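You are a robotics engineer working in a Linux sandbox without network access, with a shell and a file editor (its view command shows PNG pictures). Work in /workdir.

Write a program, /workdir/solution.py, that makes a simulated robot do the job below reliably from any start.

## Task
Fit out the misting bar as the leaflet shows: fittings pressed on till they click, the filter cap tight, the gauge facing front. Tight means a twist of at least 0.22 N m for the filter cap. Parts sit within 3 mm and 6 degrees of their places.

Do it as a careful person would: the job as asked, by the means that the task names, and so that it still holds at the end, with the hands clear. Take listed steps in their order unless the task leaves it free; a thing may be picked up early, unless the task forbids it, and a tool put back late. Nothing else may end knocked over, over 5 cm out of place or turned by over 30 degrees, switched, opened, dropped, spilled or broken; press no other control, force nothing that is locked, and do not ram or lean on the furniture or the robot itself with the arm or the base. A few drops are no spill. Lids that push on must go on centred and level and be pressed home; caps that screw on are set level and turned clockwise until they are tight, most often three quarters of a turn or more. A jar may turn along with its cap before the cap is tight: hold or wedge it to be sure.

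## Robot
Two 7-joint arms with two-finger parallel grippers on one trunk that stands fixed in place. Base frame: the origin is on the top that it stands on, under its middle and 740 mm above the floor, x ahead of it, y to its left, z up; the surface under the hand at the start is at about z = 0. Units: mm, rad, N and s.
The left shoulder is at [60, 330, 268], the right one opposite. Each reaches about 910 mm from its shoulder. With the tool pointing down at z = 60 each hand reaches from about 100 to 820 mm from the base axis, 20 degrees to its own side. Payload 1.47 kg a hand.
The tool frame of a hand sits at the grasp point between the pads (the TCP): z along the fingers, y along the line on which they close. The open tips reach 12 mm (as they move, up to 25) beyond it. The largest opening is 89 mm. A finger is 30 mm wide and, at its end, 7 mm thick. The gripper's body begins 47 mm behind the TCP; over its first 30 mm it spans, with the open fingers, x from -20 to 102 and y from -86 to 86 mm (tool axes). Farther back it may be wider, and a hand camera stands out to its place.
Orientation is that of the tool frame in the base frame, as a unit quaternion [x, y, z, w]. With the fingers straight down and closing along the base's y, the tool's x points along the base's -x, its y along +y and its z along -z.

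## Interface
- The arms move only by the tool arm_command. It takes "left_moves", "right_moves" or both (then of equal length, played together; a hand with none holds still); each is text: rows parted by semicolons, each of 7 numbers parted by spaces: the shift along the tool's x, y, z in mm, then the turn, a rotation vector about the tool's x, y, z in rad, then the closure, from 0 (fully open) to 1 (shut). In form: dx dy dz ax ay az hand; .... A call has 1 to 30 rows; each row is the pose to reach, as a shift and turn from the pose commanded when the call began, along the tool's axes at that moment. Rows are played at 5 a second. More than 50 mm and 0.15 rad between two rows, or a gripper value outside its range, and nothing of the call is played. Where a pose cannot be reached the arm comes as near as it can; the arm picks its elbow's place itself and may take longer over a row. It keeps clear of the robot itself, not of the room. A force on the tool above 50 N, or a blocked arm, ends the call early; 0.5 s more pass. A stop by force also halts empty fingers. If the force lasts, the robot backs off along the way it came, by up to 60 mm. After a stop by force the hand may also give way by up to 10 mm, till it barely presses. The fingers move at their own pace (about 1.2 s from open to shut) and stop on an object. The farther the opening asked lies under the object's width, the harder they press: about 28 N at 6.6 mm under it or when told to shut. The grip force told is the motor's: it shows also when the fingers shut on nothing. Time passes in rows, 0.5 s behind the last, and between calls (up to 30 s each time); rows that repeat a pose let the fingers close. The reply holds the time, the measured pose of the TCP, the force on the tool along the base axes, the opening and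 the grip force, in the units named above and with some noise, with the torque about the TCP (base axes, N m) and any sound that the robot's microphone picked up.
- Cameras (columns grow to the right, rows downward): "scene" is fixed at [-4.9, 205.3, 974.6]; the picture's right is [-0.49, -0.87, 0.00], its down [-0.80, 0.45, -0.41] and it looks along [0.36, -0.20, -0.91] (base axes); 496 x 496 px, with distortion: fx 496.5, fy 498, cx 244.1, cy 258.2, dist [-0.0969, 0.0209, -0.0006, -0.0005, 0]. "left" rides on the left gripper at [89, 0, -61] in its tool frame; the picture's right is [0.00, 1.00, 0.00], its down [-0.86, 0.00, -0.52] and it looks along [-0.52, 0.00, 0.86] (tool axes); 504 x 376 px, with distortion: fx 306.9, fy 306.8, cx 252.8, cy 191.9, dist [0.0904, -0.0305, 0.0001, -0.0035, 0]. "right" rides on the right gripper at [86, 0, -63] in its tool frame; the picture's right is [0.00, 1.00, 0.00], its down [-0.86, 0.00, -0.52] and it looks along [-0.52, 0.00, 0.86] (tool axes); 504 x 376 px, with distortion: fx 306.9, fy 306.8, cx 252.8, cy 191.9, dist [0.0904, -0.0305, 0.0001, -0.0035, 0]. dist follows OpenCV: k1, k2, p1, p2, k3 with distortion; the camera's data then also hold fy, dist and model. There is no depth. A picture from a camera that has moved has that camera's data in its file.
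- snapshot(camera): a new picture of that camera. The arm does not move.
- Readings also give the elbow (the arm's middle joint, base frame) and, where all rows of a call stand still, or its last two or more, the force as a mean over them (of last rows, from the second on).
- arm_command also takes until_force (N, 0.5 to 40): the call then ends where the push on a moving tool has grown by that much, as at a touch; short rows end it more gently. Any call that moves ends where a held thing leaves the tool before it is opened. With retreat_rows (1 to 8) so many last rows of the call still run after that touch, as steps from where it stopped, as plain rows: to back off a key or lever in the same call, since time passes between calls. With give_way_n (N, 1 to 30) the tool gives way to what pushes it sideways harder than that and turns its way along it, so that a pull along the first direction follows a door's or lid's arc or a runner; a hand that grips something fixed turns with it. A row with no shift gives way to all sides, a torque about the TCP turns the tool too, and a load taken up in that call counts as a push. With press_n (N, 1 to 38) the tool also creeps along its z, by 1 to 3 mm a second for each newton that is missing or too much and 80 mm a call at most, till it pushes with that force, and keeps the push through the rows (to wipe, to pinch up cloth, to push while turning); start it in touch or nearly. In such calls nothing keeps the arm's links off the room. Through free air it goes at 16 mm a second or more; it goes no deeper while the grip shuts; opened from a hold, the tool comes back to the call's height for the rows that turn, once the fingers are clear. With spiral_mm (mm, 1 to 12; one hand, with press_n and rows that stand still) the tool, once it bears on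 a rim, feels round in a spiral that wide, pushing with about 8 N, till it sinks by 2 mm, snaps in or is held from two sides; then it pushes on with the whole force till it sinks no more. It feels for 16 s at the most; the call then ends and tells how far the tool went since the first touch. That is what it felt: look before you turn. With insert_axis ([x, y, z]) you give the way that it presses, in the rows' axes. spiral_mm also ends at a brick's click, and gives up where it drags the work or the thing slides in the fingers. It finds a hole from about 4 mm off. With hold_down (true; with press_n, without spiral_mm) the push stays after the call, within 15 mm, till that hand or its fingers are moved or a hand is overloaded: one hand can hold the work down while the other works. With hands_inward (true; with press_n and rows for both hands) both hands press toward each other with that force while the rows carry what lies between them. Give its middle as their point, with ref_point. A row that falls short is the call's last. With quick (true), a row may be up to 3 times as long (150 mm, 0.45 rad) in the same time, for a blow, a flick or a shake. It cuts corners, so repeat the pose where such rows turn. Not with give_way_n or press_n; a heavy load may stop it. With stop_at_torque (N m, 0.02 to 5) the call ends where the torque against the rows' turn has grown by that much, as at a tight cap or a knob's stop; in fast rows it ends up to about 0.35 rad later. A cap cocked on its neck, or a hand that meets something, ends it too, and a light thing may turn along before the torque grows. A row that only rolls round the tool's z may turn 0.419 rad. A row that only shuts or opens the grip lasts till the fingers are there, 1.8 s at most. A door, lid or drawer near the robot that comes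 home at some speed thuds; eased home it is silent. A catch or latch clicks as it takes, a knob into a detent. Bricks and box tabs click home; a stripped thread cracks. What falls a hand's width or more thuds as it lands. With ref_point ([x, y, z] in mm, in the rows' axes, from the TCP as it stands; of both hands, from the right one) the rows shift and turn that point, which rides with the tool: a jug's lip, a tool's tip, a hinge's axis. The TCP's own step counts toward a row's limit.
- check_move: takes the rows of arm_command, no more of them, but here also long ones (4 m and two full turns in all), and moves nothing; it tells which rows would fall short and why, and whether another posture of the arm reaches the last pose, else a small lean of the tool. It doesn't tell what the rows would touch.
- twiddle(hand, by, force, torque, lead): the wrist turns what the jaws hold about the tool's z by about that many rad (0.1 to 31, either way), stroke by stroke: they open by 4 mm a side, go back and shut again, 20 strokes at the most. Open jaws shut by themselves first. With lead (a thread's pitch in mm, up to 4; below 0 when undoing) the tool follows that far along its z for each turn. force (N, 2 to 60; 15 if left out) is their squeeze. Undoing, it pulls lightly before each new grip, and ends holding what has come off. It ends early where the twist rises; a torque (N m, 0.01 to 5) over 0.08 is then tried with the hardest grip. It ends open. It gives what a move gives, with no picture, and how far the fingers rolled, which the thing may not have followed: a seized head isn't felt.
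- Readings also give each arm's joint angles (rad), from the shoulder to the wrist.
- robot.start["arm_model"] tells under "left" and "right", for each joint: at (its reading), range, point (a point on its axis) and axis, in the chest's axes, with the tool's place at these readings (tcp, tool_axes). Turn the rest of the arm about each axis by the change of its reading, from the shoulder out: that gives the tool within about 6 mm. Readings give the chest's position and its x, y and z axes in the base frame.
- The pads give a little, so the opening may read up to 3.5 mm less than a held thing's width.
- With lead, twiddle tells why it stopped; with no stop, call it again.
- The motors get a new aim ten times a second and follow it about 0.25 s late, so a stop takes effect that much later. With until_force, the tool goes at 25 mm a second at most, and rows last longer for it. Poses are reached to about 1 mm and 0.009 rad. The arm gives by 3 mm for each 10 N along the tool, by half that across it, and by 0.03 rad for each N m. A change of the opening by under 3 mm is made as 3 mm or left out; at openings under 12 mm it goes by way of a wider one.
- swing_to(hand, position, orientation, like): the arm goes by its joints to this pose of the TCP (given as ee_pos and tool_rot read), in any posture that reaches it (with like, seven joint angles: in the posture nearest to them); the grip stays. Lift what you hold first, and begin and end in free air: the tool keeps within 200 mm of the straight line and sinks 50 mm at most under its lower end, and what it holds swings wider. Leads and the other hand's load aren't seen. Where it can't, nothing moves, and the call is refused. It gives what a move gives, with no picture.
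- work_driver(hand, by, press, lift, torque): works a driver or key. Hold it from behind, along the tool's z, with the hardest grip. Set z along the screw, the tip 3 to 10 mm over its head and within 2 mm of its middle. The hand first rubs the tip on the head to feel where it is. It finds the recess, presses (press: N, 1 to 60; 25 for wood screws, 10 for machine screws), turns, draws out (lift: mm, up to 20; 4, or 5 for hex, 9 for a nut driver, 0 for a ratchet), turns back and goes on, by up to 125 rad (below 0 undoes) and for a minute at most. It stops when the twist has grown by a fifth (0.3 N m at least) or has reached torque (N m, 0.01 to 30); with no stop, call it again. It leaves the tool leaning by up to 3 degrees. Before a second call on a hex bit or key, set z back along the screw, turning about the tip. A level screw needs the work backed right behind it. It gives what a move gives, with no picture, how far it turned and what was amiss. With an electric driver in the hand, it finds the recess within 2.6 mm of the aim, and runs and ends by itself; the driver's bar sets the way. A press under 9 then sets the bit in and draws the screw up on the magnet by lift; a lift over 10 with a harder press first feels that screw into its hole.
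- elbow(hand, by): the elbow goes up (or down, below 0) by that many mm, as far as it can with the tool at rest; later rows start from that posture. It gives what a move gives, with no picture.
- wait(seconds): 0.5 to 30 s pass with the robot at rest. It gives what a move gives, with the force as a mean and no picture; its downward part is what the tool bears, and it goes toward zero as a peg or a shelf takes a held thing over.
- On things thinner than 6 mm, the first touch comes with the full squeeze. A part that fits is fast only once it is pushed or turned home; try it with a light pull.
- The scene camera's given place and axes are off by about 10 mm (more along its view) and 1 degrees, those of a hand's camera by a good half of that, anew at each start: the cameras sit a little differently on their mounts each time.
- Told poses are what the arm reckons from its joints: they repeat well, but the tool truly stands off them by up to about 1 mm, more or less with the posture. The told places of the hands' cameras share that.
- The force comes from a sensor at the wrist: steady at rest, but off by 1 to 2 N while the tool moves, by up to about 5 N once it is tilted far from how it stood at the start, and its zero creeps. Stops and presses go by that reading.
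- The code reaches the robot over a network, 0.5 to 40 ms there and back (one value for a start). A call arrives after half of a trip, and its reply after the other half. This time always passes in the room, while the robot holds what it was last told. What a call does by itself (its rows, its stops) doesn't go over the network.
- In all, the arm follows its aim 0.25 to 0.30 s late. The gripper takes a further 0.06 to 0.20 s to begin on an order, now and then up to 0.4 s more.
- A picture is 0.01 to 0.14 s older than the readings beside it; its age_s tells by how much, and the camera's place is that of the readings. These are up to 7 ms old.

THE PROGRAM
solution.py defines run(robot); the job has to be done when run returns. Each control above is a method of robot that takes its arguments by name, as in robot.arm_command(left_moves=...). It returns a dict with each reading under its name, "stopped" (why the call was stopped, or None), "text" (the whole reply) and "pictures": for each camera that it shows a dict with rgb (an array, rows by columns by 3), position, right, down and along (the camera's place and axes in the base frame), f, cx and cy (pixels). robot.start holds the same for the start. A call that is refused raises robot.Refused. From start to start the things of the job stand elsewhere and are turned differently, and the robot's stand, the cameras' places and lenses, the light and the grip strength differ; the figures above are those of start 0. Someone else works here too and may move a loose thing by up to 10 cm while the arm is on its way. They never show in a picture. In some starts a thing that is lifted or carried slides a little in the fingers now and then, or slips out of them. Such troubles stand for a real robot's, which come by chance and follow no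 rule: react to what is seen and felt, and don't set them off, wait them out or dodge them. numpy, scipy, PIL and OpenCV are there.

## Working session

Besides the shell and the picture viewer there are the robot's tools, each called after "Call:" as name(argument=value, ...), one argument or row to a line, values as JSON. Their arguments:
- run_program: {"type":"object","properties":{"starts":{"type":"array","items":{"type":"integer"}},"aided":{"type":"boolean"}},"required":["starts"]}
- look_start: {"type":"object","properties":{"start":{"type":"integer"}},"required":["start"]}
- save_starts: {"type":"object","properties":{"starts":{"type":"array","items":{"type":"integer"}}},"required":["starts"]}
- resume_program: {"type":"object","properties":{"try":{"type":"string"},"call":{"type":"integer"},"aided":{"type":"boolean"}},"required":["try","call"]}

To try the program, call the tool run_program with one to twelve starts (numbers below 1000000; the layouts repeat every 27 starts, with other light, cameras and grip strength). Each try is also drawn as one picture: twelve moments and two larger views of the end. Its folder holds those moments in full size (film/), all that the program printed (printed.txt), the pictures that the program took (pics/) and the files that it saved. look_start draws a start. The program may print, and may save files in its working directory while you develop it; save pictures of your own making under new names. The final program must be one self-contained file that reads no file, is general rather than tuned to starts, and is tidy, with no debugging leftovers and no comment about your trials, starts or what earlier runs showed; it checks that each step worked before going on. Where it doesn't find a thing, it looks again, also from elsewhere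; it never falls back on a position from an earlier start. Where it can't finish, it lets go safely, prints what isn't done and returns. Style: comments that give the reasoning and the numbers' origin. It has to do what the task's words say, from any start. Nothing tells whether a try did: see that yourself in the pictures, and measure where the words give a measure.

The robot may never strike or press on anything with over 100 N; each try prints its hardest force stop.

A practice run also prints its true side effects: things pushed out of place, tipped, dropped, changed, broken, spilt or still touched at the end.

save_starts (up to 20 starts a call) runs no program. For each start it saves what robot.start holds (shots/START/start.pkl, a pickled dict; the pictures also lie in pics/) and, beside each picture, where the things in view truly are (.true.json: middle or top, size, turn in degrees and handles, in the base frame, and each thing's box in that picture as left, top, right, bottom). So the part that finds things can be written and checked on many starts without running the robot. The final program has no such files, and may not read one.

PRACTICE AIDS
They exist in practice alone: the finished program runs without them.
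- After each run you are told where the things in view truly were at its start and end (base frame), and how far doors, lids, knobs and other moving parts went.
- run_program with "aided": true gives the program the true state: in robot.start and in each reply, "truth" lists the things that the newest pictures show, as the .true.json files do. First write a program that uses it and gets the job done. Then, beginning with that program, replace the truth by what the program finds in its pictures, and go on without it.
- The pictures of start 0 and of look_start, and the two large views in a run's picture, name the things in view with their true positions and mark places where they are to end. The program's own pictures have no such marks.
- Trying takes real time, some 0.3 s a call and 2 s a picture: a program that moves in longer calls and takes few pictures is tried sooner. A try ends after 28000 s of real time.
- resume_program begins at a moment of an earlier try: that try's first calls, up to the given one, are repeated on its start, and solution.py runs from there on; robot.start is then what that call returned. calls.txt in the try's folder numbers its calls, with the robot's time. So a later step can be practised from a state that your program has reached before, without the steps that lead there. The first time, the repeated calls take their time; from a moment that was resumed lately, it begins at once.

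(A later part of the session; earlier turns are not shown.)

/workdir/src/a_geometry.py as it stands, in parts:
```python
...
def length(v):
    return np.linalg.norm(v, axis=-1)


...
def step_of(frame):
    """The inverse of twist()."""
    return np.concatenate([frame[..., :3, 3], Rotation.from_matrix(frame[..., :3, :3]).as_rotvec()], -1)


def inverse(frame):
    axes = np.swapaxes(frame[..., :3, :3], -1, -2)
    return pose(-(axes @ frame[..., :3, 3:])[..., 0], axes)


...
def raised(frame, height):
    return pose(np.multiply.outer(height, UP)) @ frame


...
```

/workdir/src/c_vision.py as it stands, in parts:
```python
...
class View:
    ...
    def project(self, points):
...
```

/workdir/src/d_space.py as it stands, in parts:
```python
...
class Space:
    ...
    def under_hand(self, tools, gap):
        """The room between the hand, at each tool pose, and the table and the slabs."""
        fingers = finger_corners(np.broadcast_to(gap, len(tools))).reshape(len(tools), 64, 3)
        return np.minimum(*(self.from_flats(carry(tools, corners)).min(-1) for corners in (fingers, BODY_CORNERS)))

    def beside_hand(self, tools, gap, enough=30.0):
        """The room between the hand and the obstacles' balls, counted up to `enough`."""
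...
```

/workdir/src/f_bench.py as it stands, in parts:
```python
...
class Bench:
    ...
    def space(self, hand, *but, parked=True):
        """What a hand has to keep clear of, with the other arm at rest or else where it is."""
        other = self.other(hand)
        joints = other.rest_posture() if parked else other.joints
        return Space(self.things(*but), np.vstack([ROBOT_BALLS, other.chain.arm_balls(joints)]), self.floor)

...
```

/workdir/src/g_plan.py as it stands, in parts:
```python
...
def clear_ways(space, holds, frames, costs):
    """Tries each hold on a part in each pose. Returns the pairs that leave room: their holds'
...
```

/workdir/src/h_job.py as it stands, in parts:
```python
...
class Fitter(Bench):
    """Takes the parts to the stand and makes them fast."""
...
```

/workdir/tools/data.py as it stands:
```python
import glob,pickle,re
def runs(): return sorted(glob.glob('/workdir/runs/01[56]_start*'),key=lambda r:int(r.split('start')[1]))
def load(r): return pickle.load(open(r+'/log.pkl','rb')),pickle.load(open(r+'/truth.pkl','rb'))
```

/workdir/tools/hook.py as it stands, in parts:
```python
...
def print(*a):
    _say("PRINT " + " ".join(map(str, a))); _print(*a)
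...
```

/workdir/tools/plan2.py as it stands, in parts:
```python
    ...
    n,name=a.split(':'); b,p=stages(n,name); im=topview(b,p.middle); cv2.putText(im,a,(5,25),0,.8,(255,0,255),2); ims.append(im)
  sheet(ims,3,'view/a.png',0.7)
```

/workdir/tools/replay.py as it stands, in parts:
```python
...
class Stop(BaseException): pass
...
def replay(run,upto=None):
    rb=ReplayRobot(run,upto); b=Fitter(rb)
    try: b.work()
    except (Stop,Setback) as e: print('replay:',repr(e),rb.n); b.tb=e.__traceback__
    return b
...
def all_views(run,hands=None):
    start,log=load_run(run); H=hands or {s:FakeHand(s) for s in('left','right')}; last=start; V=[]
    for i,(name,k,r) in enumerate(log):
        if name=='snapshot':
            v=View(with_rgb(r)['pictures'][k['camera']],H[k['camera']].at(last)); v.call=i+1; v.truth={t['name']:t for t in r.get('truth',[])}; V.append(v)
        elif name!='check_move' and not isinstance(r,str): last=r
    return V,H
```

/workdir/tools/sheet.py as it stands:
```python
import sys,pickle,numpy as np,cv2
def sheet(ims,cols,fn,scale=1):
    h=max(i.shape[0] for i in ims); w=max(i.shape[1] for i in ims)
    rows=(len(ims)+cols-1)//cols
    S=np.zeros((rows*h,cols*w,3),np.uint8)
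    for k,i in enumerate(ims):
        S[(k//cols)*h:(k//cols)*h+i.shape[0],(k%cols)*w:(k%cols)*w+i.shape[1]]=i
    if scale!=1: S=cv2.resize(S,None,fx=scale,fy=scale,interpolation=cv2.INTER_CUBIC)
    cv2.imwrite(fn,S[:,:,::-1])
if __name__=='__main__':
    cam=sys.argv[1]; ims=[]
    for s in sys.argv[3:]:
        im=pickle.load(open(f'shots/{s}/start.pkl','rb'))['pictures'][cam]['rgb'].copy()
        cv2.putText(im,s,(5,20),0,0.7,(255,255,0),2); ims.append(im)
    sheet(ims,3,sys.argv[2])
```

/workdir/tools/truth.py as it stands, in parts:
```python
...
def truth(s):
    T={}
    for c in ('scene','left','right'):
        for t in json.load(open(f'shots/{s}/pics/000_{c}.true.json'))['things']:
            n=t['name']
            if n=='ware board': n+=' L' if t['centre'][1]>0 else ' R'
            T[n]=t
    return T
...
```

```bash
cd /workdir; cut -c1-190 runs/021_start0/trace.txt | grep -v "snapshot\|still_there\|check_grasp(\|spot(\|refused\|swing" | sed 's/  */ /g' | awk '$1>=872' | cut -c1-150; cat tools/dev.py
```

```text
 872 t 756.5 c 164 check_grasp XX Setback: the stopper is not to be seen between the pads
 872 t 756.5 c 164 bring_over XX Setback: the stopper is not to be seen between the pads
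 872 t 756.5 c 164 lay_down XX Setback: the stopper is not to be seen between the pads
 872 t 756.5 c 164 recover XX Setback: the stopper is not to be seen between the pads
 872 t 756.5 c 164 PRINT screen: the stopper is not to be seen between the pads
 872 t 756.5 c 164 fit_out -> False
 872 t 756.5 c 164 fit_out(coupling)
 872 t 756.5 c 164 mount(coupling)
 872 t 756.5 c 166 take(coupling, <r c5.4 phi30 lean58u w26 o39 h2.7 q[1.9 0.4 -0.5 2.2 2.6 0.5 -2.7]>)
 873 t 759.8 c 166 . arm_c r n1 p[219.1 -345.2 220.2] f[0.9 -0.4 0.3] tz0.09 g39.2 HEARD thud
 877 t 771.2 c 166 . arm_c r n4 {'until_force': 6.0} p[171.6 255.2 79.2] f[2.0 0.0 0.3] tz0.28 g39.2
 879 t 772.4 c 166 . arm_c r n1 {'until_force': 6.0} p[171.3 254.6 64.5] f[1.9 -0.2 0.3] tz0.27 g39.2
 880 t 775.2 c 166 . arm_c r n11 {'until_force': 4} p[171.6 255.1 34.6] f[1.8 -0.1 0.4] tz0.26 g39.2
 881 t 776.6 c 166 . arm_c r n1 p[171.6 255.1 34.7] f[1.5 -0.1 1.0] tz0.25 g25.5
 882 t 778.0 c 166 . arm_c r n4 p[172.3 254.6 59.4] f[1.7 0.0 -0.6] tz0.24 g25.5
 883 t 779.2 c 166 . arm_c r n3 p[171.6 254.3 145.7] f[1.9 0.4 -0.5] tz0.27 g25.5
 883 t 779.2 c 166 insert(coupling)
 883 t 779.2 c 166 bring_over(., 67.00)
 891 t 790.4 c 167 check_grasp -> 1.54 err[0.2 -0.2 -1.0] tilt 0.7/3
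 892 t 792.7 c 167 . arm_c r n2 {'until_force': 6.0} p[409.0 21.6 118.5] f[0.6 2.0 -1.6] tz0.08 g25.2
 893 t 792.7 c 167 check_grasp -> 0.47 err[0.7 0.5 -1.3] tilt 0.6/2
 894 t 794.4 c 167 . arm_c r n1 {'until_force': 6.0} p[409.6 20.7 99.0] f[0.4 1.8 -1.6] tz0.08 g25.2
 894 t 794.4 c 167 bring_over -> (@[409.8 21.0 84.8],39.40)
 895 t 796.6 c 167 . arm_c r n8 {'until_force': 5} p[409.7 20.9 85.7] f[-0.9 -0.4 2.2] tz0.07 g25.2
 896 t 798.2 c 167 . arm_c r n1 p[409.8 20.3 86.6] f[0.0 3.9 -1.1] tz0.03 g25.2
 896 t 798.2 c 167 let_go(39.40)
 897 t 799.4 c 167 . arm_c r n1 p[410.1 20.0 86.5] f[0.4 1.9 -0.8] tz0.08 g39.2
 898 t 800.6 c 167 . arm_c r n3 p[409.6 19.8 107.3] f[0.5 1.8 -0.7] tz0.07 g39.2
 899 t 801.8 c 167 . arm_c r n3 p[410.4 20.2 219.8] f[0.4 2.0 -0.9] tz0.09 g39.2
 899 t 801.8 c 167 press(coupling)
 899 t 801.8 c 167 touch_top(coupling)
 900 t 804.3 c 168 . arm_c r n1 p[410.7 20.2 219.4] f[0.4 1.7 -0.8] tz0.07 g0.0
 900 t 804.3 c 168 come_over(coupling, <r c0.0 phi0 lean0u w0 o0 h0.0 q[0.8 0.1 0.0 2.1 -0.0 1.0 0.8]>)
 902 t 806.2 c 168 come_over -> @[398.2 2.0 123.2]
 903 t 812.1 c 168 . arm_c r n6 {'until_force': 6.0} p[398.0 1.9 141.6] f[0.3 0.3 -0.1] tz0.04 g0.0
 904 t 814.1 c 168 . arm_c r n12 {'until_force': 3} p[398.6 2.7 133.8] f[0.3 0.1 0.1] tz0.03 g0.0 STOP stopped in row 7 (right hand): the force on the
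 904 t 814.1 c 168 touch_top -> @[398.2 2.0 123.2]
 905 t 814.9 c 168 . arm_c r n1 p[398.9 2.7 133.5] f[0.3 0.2 4.1] tz0.04 g0.0
 906 t 815.6 c 168 . arm_c r n1 p[398.9 4.1 132.3] f[-0.1 0.2 7.6] tz0.02 g0.0
 907 t 816.4 c 168 . arm_c r n1 p[397.9 2.2 128.2] f[-0.8 0.0 7.5] tz0.04 g0.0
 908 t 817.2 c 168 . arm_c r n1 p[399.3 3.8 127.7] f[-1.0 -0.3 11.6] tz0.03 g0.0
 909 t 818.0 c 168 . arm_c r n1 p[399.1 3.1 126.8] f[-1.2 0.3 15.6] tz0.02 g0.0
 910 t 818.8 c 168 . arm_c r n1 p[398.6 3.6 125.7] f[-1.5 0.0 20.0] tz0.03 g0.0
 911 t 819.6 c 168 . arm_c r n1 p[397.2 2.3 122.4] f[-2.9 -0.5 20.5] tz0.03 g0.0 HEARD snap
 912 t 820.4 c 168 . arm_c r n1 p[393.8 -1.7 122.4] f[0.5 1.3 2.0] tz0.03 g0.0
 913 t 821.3 c 168 . arm_c r n1 p[393.7 -2.5 131.9] f[0.2 0.1 -0.2] tz0.04 g0.0
 914 t 822.7 c 168 . arm_c r n3 p[393.4 -2.3 220.8] f[0.3 0.2 -0.2] tz0.03 g0.0
 914 t 822.7 c 168 fit_out -> True
 914 t 822.7 c 168 fit_out(tap)
 914 t 822.7 c 168 mount(tap)
 914 t 822.7 c 169 take(tap, <r c1.2 phi15 lean15u w29 o42 h1.1 q[0.8 0.6 0.0 1.5 0.3 1.1 -2.0]>)
 915 t 824.7 c 169 . arm_c r n1 p[393.5 -2.2 220.5] f[0.2 0.2 -0.2] tz0.03 g42.8
 918 t 835.3 c 169 . arm_c r n7 {'until_force': 6.0} p[422.3 150.0 75.7] f[0.5 0.7 0.5] tz0.06 g42.8
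 920 t 836.5 c 169 . arm_c r n1 {'until_force': 6.0} p[422.0 149.1 60.2] f[0.6 0.9 0.3] tz0.08 g42.8
 921 t 839.1 c 169 . arm_c r n10 {'until_force': 4} p[421.2 149.6 30.7] f[0.7 0.8 0.3] tz0.07 g42.8
 922 t 840.3 c 169 . arm_c r n1 p[421.5 149.4 30.9] f[0.5 0.7 0.6] tz0.06 g33.9
 923 t 841.7 c 169 . arm_c r n4 p[421.4 149.1 55.6] f[0.5 0.9 0.1] tz0.07 g33.9
 924 t 843.5 c 169 . arm_c r n5 p[421.9 148.9 227.5] f[0.5 0.7 0.6] tz0.07 g33.9
 924 t 843.5 c 169 insert(tap)
 924 t 843.5 c 169 bring_over(., 62.50)
 926 t 848.3 c 169 check_grasp -> 1.45 err[0.6 0.0 0.0] tilt 0.4/0
 927 t 853.6 c 169 . arm_c r n5 {'until_force': 6.0} p[325.1 6.5 113.4] f[0.0 -0.2 -0.6] tz0.04 g33.9
 928 t 853.6 c 169 check_grasp -> 0.66 err[0.5 0.1 0.5] tilt 0.1/1
 929 t 855.3 c 169 . arm_c r n1 {'until_force': 6.0} p[326.8 5.9 92.4] f[0.1 -0.4 -0.8] tz0.05 g33.9
 929 t 855.3 c 169 bring_over -> (@[326.1 6.3 78.9],42.44)
 930 t 856.9 c 169 . arm_c r n7 {'until_force': 5} p[326.7 6.3 87.5] f[0.3 -0.5 -0.4] tz0.04 g33.9 STOP stopped in row 5 (right hand): the force on th
 931 t 860.8 c 169 . arm_c r n1 {'press_n': 10, 'spiral_mm': 4} p[326.9 5.4 79.3] f[0.0 -0.5 1.0] tz0.04 g33.9 STOP stopped in row 1 (right hand): it 
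 931 t 860.8 c 169 let_go(42.44)
 932 t 862.0 c 169 . arm_c r n1 p[326.9 5.3 79.2] f[0.1 -0.3 -0.5] tz0.04 g42.8
 933 t 863.2 c 169 . arm_c r n3 p[326.5 5.6 98.8] f[0.1 -0.4 -0.4] tz0.04 g42.8
 934 t 864.6 c 169 . arm_c r n4 p[326.8 5.3 220.3] f[0.3 -0.2 -0.5] tz0.03 g42.8
 934 t 864.6 c 169 press(tap)
 934 t 864.6 c 169 touch_top(tap)
 935 t 867.1 c 170 . arm_c r n1 p[327.0 5.5 220.1] f[0.1 -0.2 -0.5] tz0.03 g0.0
 935 t 867.1 c 170 come_over(tap, <r c0.5 phi0 lean0u w0 o0 h0.0 q[0.9 -0.0 0.0 2.3 -0.0 0.9 2.0]>)
 937 t 868.3 c 170 come_over -> @[333.2 2.6 88.2]
 938 t 874.5 c 170 . arm_c r n6 {'until_force': 6.0} p[333.0 2.8 98.4] f[0.4 0.1 0.1] tz0.04 g0.0
 939 t 876.5 c 170 . arm_c r n8 {'until_force': 3} p[333.2 3.0 88.7] f[0.3 -0.1 0.8] tz0.03 g0.0 STOP stopped in row 8 (right hand): the force on the 
 939 t 876.5 c 170 touch_top -> @[333.2 2.6 88.2]
 940 t 877.3 c 170 . arm_c r n1 p[333.5 3.3 88.5] f[-1.0 -1.7 6.2] tz0.03 g0.0
 941 t 878.1 c 170 . arm_c r n1 p[333.4 3.3 88.3] f[-2.6 -2.6 13.5] tz0.03 g0.0
 942 t 878.9 c 170 . arm_c r n1 p[333.2 3.0 87.9] f[-1.4 -2.8 17.7] tz0.03 g0.0
 943 t 879.6 c 170 . arm_c r n1 p[333.0 2.8 86.8] f[-2.2 -3.2 21.6] tz0.03 g0.0 HEARD snap
 944 t 880.4 c 170 . arm_c r n1 p[329.9 -1.1 87.5] f[0.5 0.3 0.4] tz0.03 g0.0
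 945 t 881.2 c 170 . arm_c r n1 p[329.7 -1.6 97.4] f[0.2 0.0 0.2] tz0.03 g0.0
 946 t 882.6 c 170 . arm_c r n4 p[329.6 -1.2 220.8] f[0.2 0.3 0.0] tz0.03 g0.0
 946 t 882.6 c 170 fit_out -> True
 946 t 882.6 c 170 fit_out(gauge)
 946 t 882.6 c 170 mount(gauge)
 946 t 882.6 c 174 take(gauge, <r c1.2 phi15 lean15u w20 o33 h0.9 q[0.1 -0.3 0.0 2.7 -0.3 0.9 2.0]>)
 947 t 888.2 c 174 . arm_c r n1 p[329.8 -1.2 220.3] f[0.3 0.0 0.0] tz0.03 g32.8
 951 t 896.9 c 174 . arm_c r n6 {'until_force': 6.0} p[380.2 -349.8 106.7] f[0.0 0.6 -0.4] tz0.04 g32.8
 953 t 898.2 c 174 . arm_c r n1 {'until_force': 6.0} p[380.9 -349.0 91.9] f[0.2 0.5 -0.3] tz0.03 g32.8
 954 t 901.0 c 174 . arm_c r n11 {'until_force': 4} p[380.5 -349.5 61.9] f[0.3 0.6 -0.4] tz0.03 g32.8
 955 t 902.4 c 174 . arm_c r n1 p[380.8 -348.9 61.8] f[0.1 0.7 -0.2] tz0.02 g19.9
 956 t 903.8 c 174 . arm_c r n4 p[380.8 -348.9 87.3] f[0.1 0.6 -1.1] tz0.03 g19.9
 957 t 905.4 c 174 . arm_c r n5 p[381.3 -348.8 247.4] f[0.3 0.7 -1.0] tz0.02 g19.9
 957 t 905.4 c 174 insert(gauge)
 957 t 905.4 c 174 bring_over(., 57.30)
 959 t 910.3 c 175 check_grasp XX Setback: the gauge is not to be seen between the pads
 959 t 910.3 c 175 bring_over XX Setback: the gauge is not to be seen between the pads
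 959 t 910.3 c 175 insert XX Setback: the gauge is not to be seen between the pads
 959 t 910.3 c 175 mount XX Setback: the gauge is not to be seen between the pads
 959 t 910.3 c 175 PRINT gauge: the gauge is not to be seen between the pads
 959 t 910.3 c 175 recover(gauge, .)
 959 t 910.3 c 175 lay_down(.)
 959 t 910.3 c 175 bring_over(., 30.44)
 961 t 915.2 c 175 check_grasp -> 0.68 err[-0.3 0.8 -1.4] tilt 0.5/1
 962 t 921.7 c 175 . arm_c r n6 {'until_force': 6.0} p[380.4 -347.8 103.0] f[0.2 0.6 -0.8] tz0.03 g19.9
 963 t 921.7 c 175 check_grasp -> 2.54 err[-0.4 2.5 -0.9] tilt 2.0/0
 964 t 923.3 c 175 . arm_c r n1 {'until_force': 6.0} p[380.7 -349.8 82.7] f[0.2 0.5 -0.7] tz0.03 g19.9
 964 t 923.3 c 175 bring_over -> (@[380.6 -350.1 61.6],33.00)
 965 t 926.4 c 175 . arm_c r n13 {'until_force': 3} p[381.0 -350.0 62.0] f[0.0 0.6 0.2] tz0.04 g19.9 STOP stopped in row 13 (right hand): the force on
 965 t 926.4 c 175 let_go(33.00)
 966 t 927.4 c 175 . arm_c r n1 p[380.9 -350.0 62.0] f[0.2 0.4 -0.1] tz0.03 g32.8
 967 t 928.6 c 175 . arm_c r n3 p[380.8 -349.9 82.5] f[0.2 0.5 -0.4] tz0.02 g32.8
 968 t 930.0 c 175 . arm_c r n4 p[380.8 -349.8 219.8] f[0.3 0.4 -0.1] tz0.02 g32.8
 968 t 930.0 c 175 find(gauge, [380.0 -355.2 45.9])
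 974 t 936.0 c 178 spot -> True err[0.7 1.3 -1.2] tilt 0.0/0 at[381 -356 46]
 980 t 944.7 c 179 spot -> False
 986 t 952.6 c 181 spot -> False
 992 t 960.3 c 184 spot -> True err[0.5 0.2 -1.1] tilt 0.0/0 at[380 -357 46]
 999 t 970.4 c 186 spot -> True err[-0.1 0.5 -1.9] tilt 0.0/0 at[380 -356 45]
 999 t 970.4 c 186 mount(gauge)
 999 t 970.4 c 190 take(gauge, <r c1.3 phi15 lean15u w20 o33 h0.9 q[0.1 -0.3 0.0 2.7 -0.3 0.9 2.0]>)
1002 t 986.2 c 190 . arm_c r n6 {'until_force': 6.0} p[381.8 -349.8 105.9] f[0.1 0.6 -0.2] tz0.04 g32.8
1004 t 987.5 c 190 . arm_c r n1 {'until_force': 6.0} p[381.5 -349.2 91.3] f[0.1 0.4 -0.3] tz0.04 g32.8
1005 t 990.1 c 190 . arm_c r n10 {'until_force': 4} p[381.0 -348.5 61.4] f[0.0 0.5 -0.2] tz0.04 g32.8
1006 t 991.5 c 190 . arm_c r n1 p[380.9 -348.5 61.3] f[0.0 0.5 -0.2] tz0.04 g19.9
1007 t 992.9 c 190 . arm_c r n4 p[381.1 -348.8 86.6] f[-0.1 0.6 -0.9] tz0.04 g19.9
1008 t 994.4 c 190 . arm_c r n5 p[381.2 -348.6 247.7] f[0.0 0.7 -0.7] tz0.04 g19.9
1008 t 994.4 c 190 insert(gauge)
1008 t 994.4 c 190 bring_over(., 57.30)
1011 t 998.4 c 191 check_grasp -> 0.72 err[-0.4 0.5 -2.0] tilt 0.6/0
1012 t1004.7 c 191 . arm_c r n5 {'until_force': 6.0} p[173.9 13.6 129.2] f[-0.1 0.1 -1.1] tz0.04 g19.9
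1013 t1004.7 c 191 check_grasp XX Setback: the gauge is not to be seen between the pads
1013 t1004.7 c 191 bring_over XX Setback: the gauge is not to be seen between the pads
1013 t1004.7 c 191 insert XX Setback: the gauge is not to be seen between the pads
1013 t1004.7 c 191 mount XX Setback: the gauge is not to be seen between the pads
1013 t1004.7 c 191 PRINT gauge: the gauge is not to be seen between the pads
1013 t1004.7 c 191 recover(gauge, .)
1014 t1006.0 c 191 . arm_c r n3 p[172.9 13.0 247.5] f[-0.1 0.1 -0.9] tz0.03 g19.9
1014 t1006.0 c 191 lay_down(.)
1014 t1006.0 c 191 bring_over(., 30.09)
1016 t1008.2 c 191 check_grasp -> 0.08 err[-0.0 1.2 -1.8] tilt 0.2/1
1017 t1014.8 c 191 . arm_c r n6 {'until_force': 6.0} p[380.6 -348.1 102.4] f[0.0 0.6 -0.9] tz0.04 g19.9
1018 t1014.8 c 191 check_grasp -> 2.61 err[-0.1 2.9 -1.3] tilt 2.3/1
1019 t1016.3 c 191 . arm_c r n1 {'until_force': 6.0} p[380.7 -350.0 81.6] f[-0.1 0.4 -0.9] tz0.04 g19.9
1019 t1016.3 c 191 bring_over -> (@[380.8 -349.8 61.0],33.00)
1020 t1019.3 c 191 . arm_c r n12 {'until_force': 3} p[380.9 -349.7 62.0] f[0.0 0.6 0.0] tz0.04 g19.9 STOP stopped in row 12 (right hand): the force on
1020 t1019.3 c 191 let_go(33.00)
1021 t1020.5 c 191 . arm_c r n1 p[380.9 -349.8 61.9] f[0.0 0.4 -0.2] tz0.03 g32.5
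1022 t1021.7 c 191 . arm_c r n3 p[381.2 -348.9 82.0] f[0.1 0.5 -0.3] tz0.02 g32.5
1023 t1023.2 c 191 . arm_c r n4 p[381.5 -349.6 220.3] f[-0.1 0.3 -0.3] tz0.03 g32.5
1023 t1023.2 c 191 find(gauge, [380.4 -355.2 46.0])
1029 t1029.5 c 193 spot -> False
1035 t1038.2 c 195 spot -> False
1041 t1046.4 c 198 spot -> True err[0.0 0.5 -1.9] tilt 0.0/0 at[380 -356 45]
1048 t1057.8 c 200 spot -> True err[0.5 0.5 -1.9] tilt 0.0/0 at[380 -357 45]
1048 t1057.8 c 200 mount(gauge)
1048 t1057.8 c 204 take(gauge, <r c1.2 phi15 lean15u w20 o33 h0.9 q[0.1 -0.3 0.0 2.7 -0.3 0.9 2.0]>)
1051 t1074.8 c 204 . arm_c r n6 {'until_force': 6.0} p[382.2 -349.7 106.7] f[-0.2 0.4 -0.3] tz0.05 g32.5
1053 t1076.1 c 204 . arm_c r n1 {'until_force': 6.0} p[382.1 -349.7 91.8] f[-0.1 0.7 -0.1] tz0.05 g32.5
1054 t1078.9 c 204 . arm_c r n11 {'until_force': 4} p[381.8 -348.7 60.8] f[-0.2 0.7 -0.1] tz0.05 g32.5
1055 t1080.3 c 204 . arm_c r n1 p[381.8 -348.7 61.0] f[-0.1 0.6 -0.3] tz0.05 g19.9
1056 t1081.7 c 204 . arm_c r n4 p[381.4 -349.0 85.7] f[-0.2 0.5 -0.9] tz0.04 g19.9
1057 t1083.3 c 204 . arm_c r n5 p[380.5 -348.4 247.8] f[-0.2 0.5 -0.7] tz0.05 g19.9
1057 t1083.3 c 204 insert(gauge)
1057 t1083.3 c 204 bring_over(., 57.30)
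1060 t1086.6 c 205 check_grasp -> 1.77 err[-1.0 0.1 -1.9] tilt 0.8/0
1061 t1092.0 c 205 . arm_c r n5 {'until_force': 6.0} p[170.4 5.9 129.9] f[-0.3 -0.7 -0.7] tz0.06 g19.9
1062 t1092.0 c 205 check_grasp XX Setback: the gauge is not to be seen between the pads
1062 t1092.0 c 205 bring_over XX Setback: the gauge is not to be seen between the pads
1062 t1092.0 c 205 insert XX Setback: the gauge is not to be seen between the pads
1062 t1092.0 c 205 mount XX Setback: the gauge is not to be seen between the pads
1062 t1092.0 c 205 PRINT gauge: the gauge is not to be seen between the pads
1062 t1092.0 c 205 recover(gauge, .)
1063 t1093.4 c 205 . arm_c r n3 p[169.6 6.3 247.6] f[-0.3 -0.6 -0.7] tz0.05 g19.9
1063 t1093.4 c 205 lay_down(.)
1063 t1093.4 c 205 bring_over(., 30.08)
1066 t1098.0 c 205 check_grasp -> 1.04 err[0.2 1.5 -2.2] tilt 0.1/1
1067 t1104.5 c 205 . arm_c r n6 {'until_force': 6.0} p[381.3 -348.6 102.1] f[-0.5 0.5 -0.8] tz0.05 g19.9
1068 t1104.5 c 205 check_grasp -> 0.31 err[0.4 1.0 -1.9] tilt 0.2/1
1069 t1106.9 c 205 . arm_c r n1 {'until_force': 6.0} p[382.0 -349.2 81.6] f[-0.2 0.7 -0.9] tz0.05 g19.9
1069 t1106.9 c 205 bring_over -> (@[381.6 -348.1 61.1],33.00)
1070 t1108.5 c 205 . arm_c r n12 {'until_force': 3} p[381.4 -348.6 74.5] f[-0.8 1.3 -0.6] tz0.05 g19.9 STOP stopped in row 6 (right hand): the force o
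1070 t1108.5 c 205 let_go(33.00)
1071 t1109.5 c 205 . arm_c r n1 p[381.4 -348.6 74.5] f[-0.3 0.7 -0.2] tz0.05 g32.5
1072 t1110.7 c 205 . arm_c r n3 p[381.2 -348.7 94.9] f[-0.2 0.4 -0.3] tz0.04 g32.5
1073 t1112.1 c 205 . arm_c r n4 p[380.7 -348.7 220.6] f[-0.3 0.6 -0.1] tz0.05 g32.5
1073 t1112.1 c 205 find(gauge, [380.5 -356.0 58.5])
1079 t1118.3 c 207 spot -> False
1085 t1125.7 c 209 spot -> False
1091 t1133.9 c 212 spot -> True err[-0.3 -0.4 -1.7] tilt 0.0/0 at[380 -356 45]
1098 t1145.6 c 214 spot -> True err[0.5 0.0 -1.9] tilt 0.0/0 at[380 -356 45]
1098 t1145.6 c 214 mount(gauge)
1098 t1145.6 c 218 take(gauge, <r c1.3 phi15 lean15u w20 o33 h0.9 q[0.1 -0.3 0.0 2.7 -0.3 0.9 2.0]>)
1101 t1162.2 c 218 . arm_c r n6 {'until_force': 6.0} p[381.8 -348.9 106.6] f[-0.3 0.4 -0.2] tz0.06 g32.5
1103 t1163.5 c 218 . arm_c r n1 {'until_force': 6.0} p[381.3 -348.2 91.8] f[-0.3 0.4 -0.3] tz0.06 g32.5
1104 t1166.3 c 218 . arm_c r n11 {'until_force': 4} p[381.1 -349.0 60.7] f[-0.4 0.5 -0.3] tz0.05 g32.5
1105 t1167.7 c 218 . arm_c r n1 p[381.4 -348.9 61.0] f[0.1 0.4 0.2] tz0.06 g19.9
1106 t1169.1 c 218 . arm_c r n4 p[381.4 -348.7 86.2] f[-0.2 0.4 -0.9] tz0.04 g19.9
1107 t1170.7 c 218 . arm_c r n5 p[380.8 -348.9 247.0] f[-0.2 0.5 -0.8] tz0.05 g19.9
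1107 t1170.7 c 218 insert(gauge)
1107 t1170.7 c 218 bring_over(., 57.30)
1109 t1176.7 c 218 check_grasp XX Setback: the gauge is not to be seen between the pads
1109 t1176.7 c 218 bring_over XX Setback: the gauge is not to be seen between the pads
1109 t1176.7 c 218 insert XX Setback: the gauge is not to be seen between the pads
1109 t1176.7 c 218 mount XX Setback: the gauge is not to be seen between the pads
1109 t1176.7 c 218 PRINT gauge: the gauge is not to be seen between the pads
1109 t1176.7 c 218 recover(gauge, .)
1109 t1176.7 c 218 lay_down(.)
1109 t1176.7 c 218 bring_over(., 30.09)
1111 t1182.6 c 219 check_grasp -> 0.74 err[-0.2 1.5 -2.1] tilt 0.5/0
1112 t1189.2 c 219 . arm_c r n6 {'until_force': 6.0} p[381.1 -347.6 102.1] f[-0.3 0.4 -0.8] tz0.05 g19.9
1113 t1189.2 c 219 check_grasp -> 2.95 err[0.4 2.3 -1.2] tilt 2.1/0
1114 t1190.7 c 219 . arm_c r n1 {'until_force': 6.0} p[381.0 -350.7 82.0] f[-0.4 0.3 -0.7] tz0.06 g19.9
1114 t1190.7 c 219 bring_over -> (@[381.0 -350.4 60.5],33.00)
1115 t1192.5 c 219 . arm_c r n13 {'until_force': 3} p[381.3 -350.5 74.5] f[-0.5 0.5 -0.7] tz0.05 g19.9 STOP stopped in row 6 (right hand): the force o
1115 t1192.5 c 219 let_go(33.00)
1116 t1193.5 c 219 . arm_c r n1 p[381.5 -350.5 74.6] f[-0.3 0.3 -0.2] tz0.05 g32.5
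1117 t1194.7 c 219 . arm_c r n3 p[381.6 -350.6 94.9] f[-0.4 0.3 -0.3] tz0.05 g32.5
1118 t1196.2 c 219 . arm_c r n4 p[381.5 -350.4 220.3] f[-0.5 0.3 -0.3] tz0.06 g32.5
1118 t1196.2 c 219 find(gauge, [380.9 -355.0 59.1])
1124 t1202.5 c 221 spot -> True err[0.8 1.1 -1.2] tilt 0.0/0 at[381 -356 46]
1130 t1210.4 c 223 spot -> True err[0.0 1.0 -1.6] tilt 0.0/0 at[380 -356 45]
1130 t1210.4 c 223 mount(gauge)
1130 t1210.4 c 227 take(gauge, <r c1.4 phi15 lean15d w20 o33 h0.9 q[0.1 -0.3 0.0 2.7 -0.3 0.9 -1.1]>)
1133 t1225.4 c 227 . arm_c r n6 {'until_force': 6.0} p[381.0 -348.4 106.1] f[-0.4 0.3 -0.2] tz0.06 g32.5
1135 t1226.6 c 228 . arm_c r n1 {'until_force': 6.0} p[381.7 -349.5 91.9] f[-0.6 0.3 0.0] tz0.07 g32.5
1136 t1229.4 c 228 . arm_c r n11 {'until_force': 4} p[381.9 -349.3 61.5] f[-0.4 0.4 -0.2] tz0.06 g32.5
1137 t1230.8 c 228 . arm_c r n1 p[381.9 -349.3 61.5] f[-0.6 0.2 -0.2] tz0.07 g19.9
1138 t1232.2 c 228 . arm_c r n4 p[381.3 -349.2 86.7] f[-0.4 0.4 -0.8] tz0.05 g19.9
1139 t1233.8 c 228 . arm_c r n5 p[380.9 -348.9 247.0] f[-0.5 0.1 -0.9] tz0.06 g19.9
1139 t1233.8 c 228 insert(gauge)
1139 t1233.8 c 228 bring_over(., 57.30)
1141 t1236.2 c 228 check_grasp -> 1.55 err[0.6 1.2 -0.2] tilt 1.4/0
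1142 t1241.7 c 228 . arm_c r n5 {'until_force': 6.0} p[179.7 11.4 128.8] f[-0.4 0.3 -0.5] tz0.06 g19.9
1143 t1241.7 c 228 check_grasp -> 0.63 err[0.5 0.7 -0.6] tilt 0.4/1
1144 t1243.2 c 228 . arm_c r n1 {'until_force': 6.0} p[180.0 11.7 108.5] f[-0.5 0.4 -0.5] tz0.06 g19.9
1144 t1243.2 c 228 bring_over -> (@[179.7 11.4 90.6],33.00)
1145 t1245.1 c 228 . arm_c r n9 {'until_force': 5} p[179.9 11.4 100.6] f[-0.6 -0.2 -0.6] tz0.05 g19.9 STOP stopped in row 7 (right hand): the force on
1146 t1263.0 c 228 . arm_c r n1 {'press_n': 10, 'spiral_mm': 4} p[179.8 10.2 89.6] f[-2.5 3.0 3.2] tz0.03 g19.9
1147 t1263.8 c 228 . arm_c r n1 p[179.8 10.1 89.7] f[-1.8 2.8 -0.3] tz0.04 g19.9
1147 t1263.8 c 228 let_go(33.00)
1148 t1265.0 c 228 . arm_c r n1 p[179.8 8.8 88.7] f[-0.4 0.5 0.0] tz0.06 g32.5
1149 t1266.2 c 228 . arm_c r n3 p[179.7 8.7 109.2] f[-0.3 0.3 -0.2] tz0.04 g32.5
1150 t1267.5 c 228 . arm_c r n3 p[179.7 8.4 220.3] f[-0.4 0.3 -0.3] tz0.04 g32.5
1150 t1267.5 c 228 face_front(gauge)
1150 t1267.5 c 228 read_dial(gauge)
1154 t1273.6 c 228 read_dial -> 1.57
1154 t1273.6 c 228 grip_to_turn(gauge, ((@[0.0 0.0 82.1],20.00,32.00,32.00,0.00),(@[-10.6 0.0 80.2],20.00,32.00,32.00,0.00),(@[10.6 0.0 80.2],20.00,32
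1155 t1274.8 c 229 . arm_c r n1 p[197.9 6.0 202.9] f[-0.1 0.9 0.5] tz0.07 g32.5
1155 t1274.8 c 229 come_over(gauge, <r c0.0 phi0 lean0u w20 o32 h0.0 q[1.2 -0.3 0.0 2.5 -0.0 1.0 -0.3]>)
1157 t1277.0 c 229 come_over -> @[178.1 4.9 120.4]
1158 t1283.0 c 229 . arm_c r n6 {'until_force': 6.0} p[178.0 4.6 145.1] f[-0.2 -0.1 0.4] tz0.03 g32.5
1159 t1284.5 c 229 . arm_c r n1 {'until_force': 4} p[177.9 4.6 120.2] f[-0.3 -0.1 0.4] tz0.03 g32.5
1160 t1285.7 c 229 . arm_c r n1 p[177.8 4.6 120.2] f[-0.3 -0.1 0.6] tz0.03 g19.9
1160 t1285.7 c 229 grip_to_turn -> (<r c0.0 phi0 lean0u w20 o32 h0.0 q[1.2 -0.3 0.0 2.5 -0.0 1.0 -0.3]>,-1.57)
1161 t1289.1 c 229 . arm_c r n14 {'ref_point': [0.4000410906263019, -0.005624914637508027, 45.939400366208574], 'stop_at_torque': 0.2} p[178.4 5.0 120
1161 t1289.1 c 229 let_go(.)
1162 t1290.3 c 229 . arm_c r n1 p[178.4 5.0 120.3] f[-0.2 0.1 0.4] tz0.02 g31.9
1163 t1291.5 c 229 . arm_c r n3 p[178.3 4.8 140.6] f[-0.2 -0.1 0.0] tz0.02 g31.9
1164 t1292.7 c 229 . arm_c r n2 p[178.0 5.6 219.8] f[-0.2 -0.1 0.3] tz0.03 g31.9
1164 t1292.7 c 229 read_dial(gauge)
1168 t1296.6 c 229 read_dial -> 0.03
1168 t1296.6 c 229 press(gauge)
1168 t1296.6 c 229 touch_top(gauge)
1169 t1299.5 c 231 . arm_c r n1 p[195.6 -9.8 201.8] f[0.0 0.2 0.7] tz0.04 g0.0
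1169 t1299.5 c 231 come_over(gauge, <r c0.0 phi0 lean0u w0 o0 h0.0 q[1.2 -0.4 0.0 2.5 -0.0 1.0 -0.1]>)
1171 t1303.0 c 231 come_over -> @[177.7 4.8 134.4]
1172 t1309.6 c 231 . arm_c r n6 {'until_force': 6.0} p[178.2 4.9 143.5] f[-0.3 -0.3 0.5] tz0.03 g0.0
1173 t1311.6 c 231 . arm_c r n7 {'until_force': 3} p[178.6 5.0 134.4] f[-0.3 -0.4 1.0] tz0.03 g0.0 STOP stopped in row 7 (right hand): the force on th
1173 t1311.6 c 231 touch_top -> @[177.7 4.8 134.4]
1174 t1312.4 c 231 . arm_c r n1 p[178.8 5.5 134.3] f[-1.0 -2.1 6.5] tz0.03 g0.0
1175 t1313.4 c 231 . arm_c r n1 p[178.6 5.9 134.1] f[-0.8 -3.2 13.8] tz0.04 g0.0
1176 t1314.2 c 231 . arm_c r n1 p[178.7 5.5 134.0] f[-1.5 -3.1 19.0] tz0.03 g0.0
1177 t1315.0 c 231 . arm_c r n1 p[179.0 5.6 133.8] f[-1.2 -3.3 24.0] tz0.03 g0.0
1178 t1315.8 c 231 . arm_c r n1 p[179.1 5.6 133.8] f[-0.3 -3.5 30.6] tz0.03 g0.0
1179 t1316.6 c 231 . arm_c r n1 p[178.3 4.4 133.1] f[-1.6 -5.4 36.0] tz0.03 g0.0 HEARD snap
1180 t1317.3 c 231 . arm_c r n1 p[175.8 -3.8 134.6] f[-0.3 0.1 0.3] tz0.02 g0.0
1181 t1318.2 c 231 . arm_c r n1 p[175.3 -4.2 145.2] f[-0.3 -0.1 0.2] tz0.03 g0.0
1182 t1319.1 c 231 . arm_c r n2 p[175.1 -4.2 220.1] f[-0.4 0.0 0.5] tz0.03 g0.0
1182 t1319.1 c 231 fit_out -> True
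1184 t1325.2 c 231 PRINT Not done: yellow riser, yellow nozzle, red nozzle, stopper, screen, cap
import sys,pickle,time,glob
sys.path.insert(0,'/workdir/tools')
from data import *
from sheet import sheet
import os
exec(''.join(open(f).read() for f in sorted(glob.glob('/workdir/src/[a-z]_*.py'))))
np.set_printoptions(precision=2,suppress=True,linewidth=190)
class FakeHand:
    def __init__(s,side): s.side=side; s.correction=pose(); s.calibrated=False; s.casts=[]
    def at(s,r): s.pose=pose(r[s.side+'_ee_pos'],Rotation.from_quat(r[s.side+'_tool_rot']).as_matrix()); s.gap=r[s.side+'_finger_gap']; return s
def views_of(run,corr=False):
    L,T=load(run); H={s:FakeHand(s) for s in('left','right')}; V=[]
    if corr:
        C=pickle.load(open(run+'/corr.pkl','rb'))
        for s in H: H[s].correction=C[s]; H[s].calibrated=True
    for tag,h,r,last in L:
        v=View(r['pictures'][h],H[h].at(last)); v.tag=tag; V.append(v)
    return V,T,H
def flat(t,extra=0): return pose((t['centre'][0],t['centre'][1],0))@turn(UP,t['yaw']*DEG+extra)
def overlay(v,items,zoom=3,size=None,centre=None,others=()):
    im=cv2.resize(v.rgb,None,fx=zoom,fy=zoom,interpolation=cv2.INTER_CUBIC)
    for shape,frame in items:
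        o=Outline(v,shape,frame,others)
        for p in v.project(carry(frame,o.points)): cv2.circle(im,tuple(np.int32(np.round((p+.5)*zoom-.5))),0 if zoom<2.1 else 1,(255,0,255),-1)
    if size:
        c=(v.project(centre)+.5)*zoom; im=cv2.getRectSubPix(im,(size,size),(float(c[0]),float(c[1])))
    return np.ascontiguousarray(im[::-1,::-1])
NAMES={'cap':'filter cap','tap':'tap grip','coupling':'hose coupling','gauge':'pressure gauge','screen':'filter screen','stopper':'end stopper','stand':'misting bar stand','leaflet':'leaflet'}
for c in('red','green','yellow'): NAMES[c+' riser']=c+' riser pipe'; NAMES[c+' nozzle']=c+' mist nozzle'
def err(th,T):
    if th.pose is None: return 'none'
    t=T[NAMES[th.name]] if th.name!='board' else min((T['ware board L'],T['ware board R']),key=lambda t:abs(t['centre'][1]-th.pose[1,3]))
    if th.flat:
        P=flat(t,0 if th.name=='stand' else np.pi/2)
        if th.name=='leaflet': P=P@pose((-96.5,0,0))
        s=step_of(inverse(P)@th.pose); return s[[0,1,5]]*[1,1,57.3]
    return np.r_[th.middle-t['centre'],angle(th.pose[:3,2],UP)/DEG-t['tilt']]
def furniture(T):
    stand,boards,leaflet,parts=make_things()
    stand.pose=flat(T['misting bar stand'])
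    for b,s in zip(boards,'LR'): b.pose=flat(T['ware board '+s],np.pi/2)
    if T['leaflet']['centre'][1]<-400: T['leaflet']=dict(T['leaflet'],centre=[565,214,133],yaw=-88)
    leaflet.pose=flat(T['leaflet'],np.pi/2)@pose((-96.5,0,0))
    return stand,boards,leaflet,parts
```

```bash
cd /workdir; cat tools/sheet.py; cat > /tmp/a.py <<'E'
exec(open('/workdir/tools/replay.py').read())
V,H=all_views('021'); D={v.call:v for v in V}
ims=[]
for c in (70,121,154,245,283,366,891,926,959,1013,1062,1143):
    im=np.ascontiguousarray(D[c].rgb[::-1,::-1]).copy(); cv2.putText(im,str(c),(5,20),0,0.7,(255,255,0),2); ims.append(im)
out=np.vstack([np.hstack(ims[i:i+3]) for i in range(0,12,3)])
cv2.imwrite('view/a.png',out[:,:,::-1])
E
python3 /tmp/a.py
```

```text
import sys,pickle,numpy as np,cv2
def sheet(ims,cols,fn,scale=1):
    h=max(i.shape[0] for i in ims); w=max(i.shape[1] for i in ims)
    rows=(len(ims)+cols-1)//cols
    S=np.zeros((rows*h,cols*w,3),np.uint8)
    for k,i in enumerate(ims):
        S[(k//cols)*h:(k//cols)*h+i.shape[0],(k%cols)*w:(k%cols)*w+i.shape[1]]=i
    if scale!=1: S=cv2.resize(S,None,fx=scale,fy=scale,interpolation=cv2.INTER_CUBIC)
    cv2.imwrite(fn,S[:,:,::-1])
if __name__=='__main__':
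    cam=sys.argv[1]; ims=[]
    for s in sys.argv[3:]:
        im=pickle.load(open(f'shots/{s}/start.pkl','rb'))['pictures'][cam]['rgb'].copy()
        cv2.putText(im,s,(5,20),0,0.7,(255,255,0),2); ims.append(im)
    sheet(ims,3,sys.argv[2])
```

View /workdir/view/a.png

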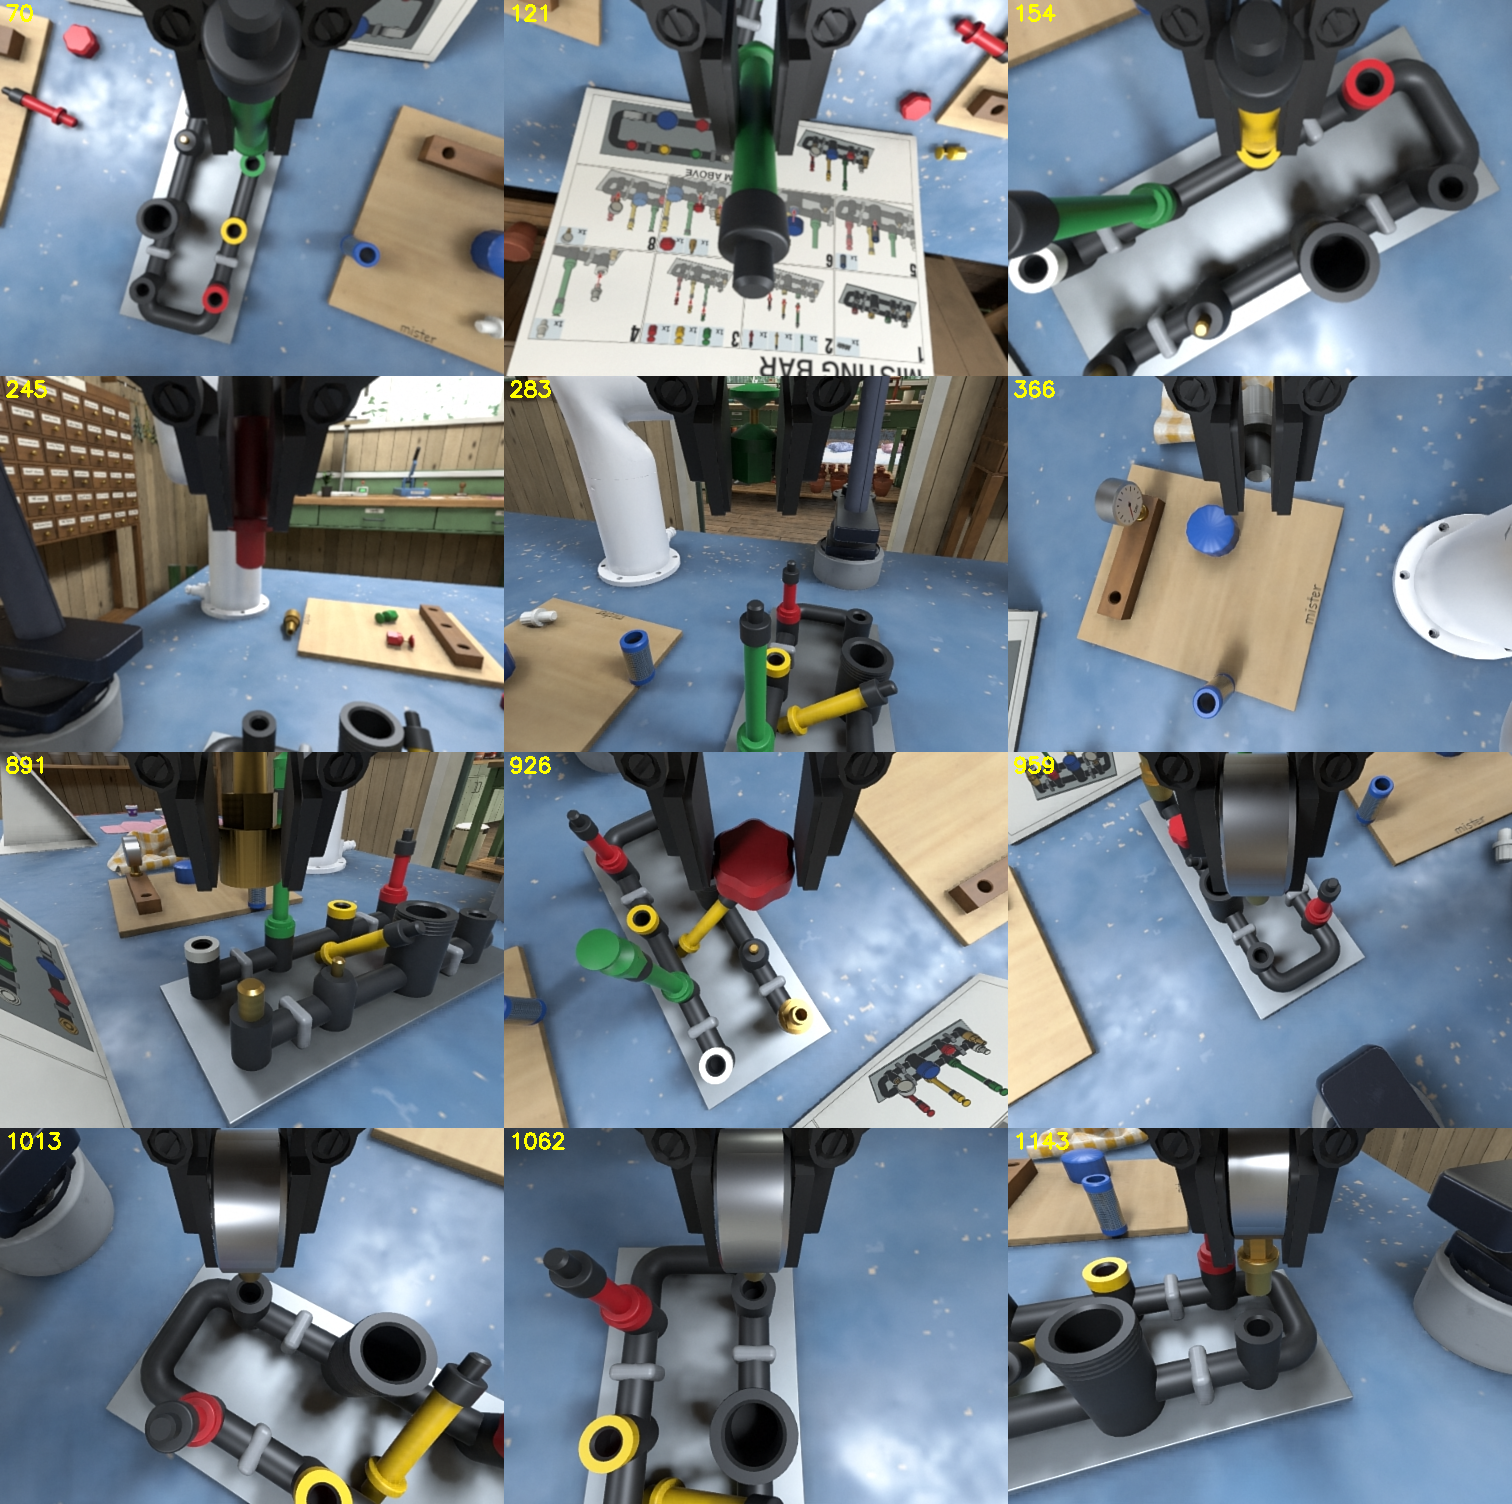

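```bash
cd /workdir
cat > /tmp/a.py <<'E'
exec(open('/workdir/tools/replay.py').read())
b=replay('021',315)
E
cat > /tmp/a.py <<'E'
exec(open('/workdir/tools/replay.py').read())
orig=Fitter.bring_over
def bo(self,goals,level):
    hand=self.hand
    if hand.part.name=='red nozzle':
        sp=self.space(hand); fr,c=goals()
        print('grasp dev',step_of(hand.grasp@hand.hold.tool),hand.hold[1:])
        for nm,tl in(('plan',hand.hold.tool),('real',inverse(hand.grasp))):
            T=fr@tl
            print(nm,'under',sp.under_hand(T,hand.hold.width).round(1)[:4],'beside',[np.round(np.max(sp.beside_hand(raised(T,h),g,10)),2) for g,h in((hand.hold.narrow,0),(hand.hold.width,0),(hand.hold.narrow,10))])
            print(len(clear_ways(sp,[hand.hold._replace(tool=tl)],fr,c)[0]))
        raise Stop()
    return orig(self,goals,level)
Fitter.bring_over=bo
b=replay('021',316)
E
time python3 /tmp/a.py
```

```text
green riser: the green riser is not to be seen between the pads
yellow riser: the yellow riser is not in its seat
yellow riser: the yellow riser is nowhere to be seen
yellow riser: the yellow riser is nowhere to be seen
grasp dev [ 0.42  0.   -0.77  0.    0.   -0.  ] (np.float64(17.8), np.float64(23.8), np.float64(30.8), np.float64(1.7990385685824475))
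plan under [85.1 85.1 85.1 85.1] beside [np.float64(3.97), np.float64(1.14), np.float64(6.34)]
17
real under [84.3 84.3 84.3 84.3] beside [np.float64(3.74), np.float64(0.86), np.float64(5.9)]
0
replay: Stop() 315
real	1m9.271s
user	1m28.973s
sys	0m2.662s
```

```bash
cd /workdir; cat > /tmp/a.py <<'E'
exec(open('/workdir/tools/replay.py').read())
V,H=all_views('021'); D={v.call:v for v in V}
ims=[]
for v in V:
    if v.call in (917,919,926,928,936,1151,1153,1166,1168,1170):
        t=v.truth.get('tap grip')
        if t is None: continue
        print(v.call,t['centre'],t['yaw'],t['tilt'],t.get('size'))
        c=v.project(np.array(t['centre'],float)); d=length(v.eye-t['centre']); w=int(307*70/d)
        im=cv2.getRectSubPix(v.rgb,(w,w),(float(c[0]),float(c[1]))); im=cv2.resize(im,(300,300),interpolation=cv2.INTER_CUBIC)[::-1,::-1].copy()
        cv2.putText(im,str(v.call),(5,20),0,0.7,(255,255,0),2); ims.append(im)
sheet(ims,4,'view/a.png')
E
python3 /tmp/a.py
```

```text
917 [415.0, 152.0, 8.0] -116.0 0 [34.0, 34.0, 16.0]
919 [415.0, 152.0, 8.0] -116.0 0 [34.0, 34.0, 16.0]
926 [335.0, 2.0, 203.0] 59.0 0 [34.0, 34.0, 16.0]
928 [331.0, 3.0, 91.0] 59.0 1 [34.0, 34.0, 16.0]
1166 [333.0, 2.0, 55.0] 59.0 0 [34.0, 34.0, 16.0]
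1168 [333.0, 2.0, 55.0] 59.0 0 [34.0, 34.0, 16.0]
```

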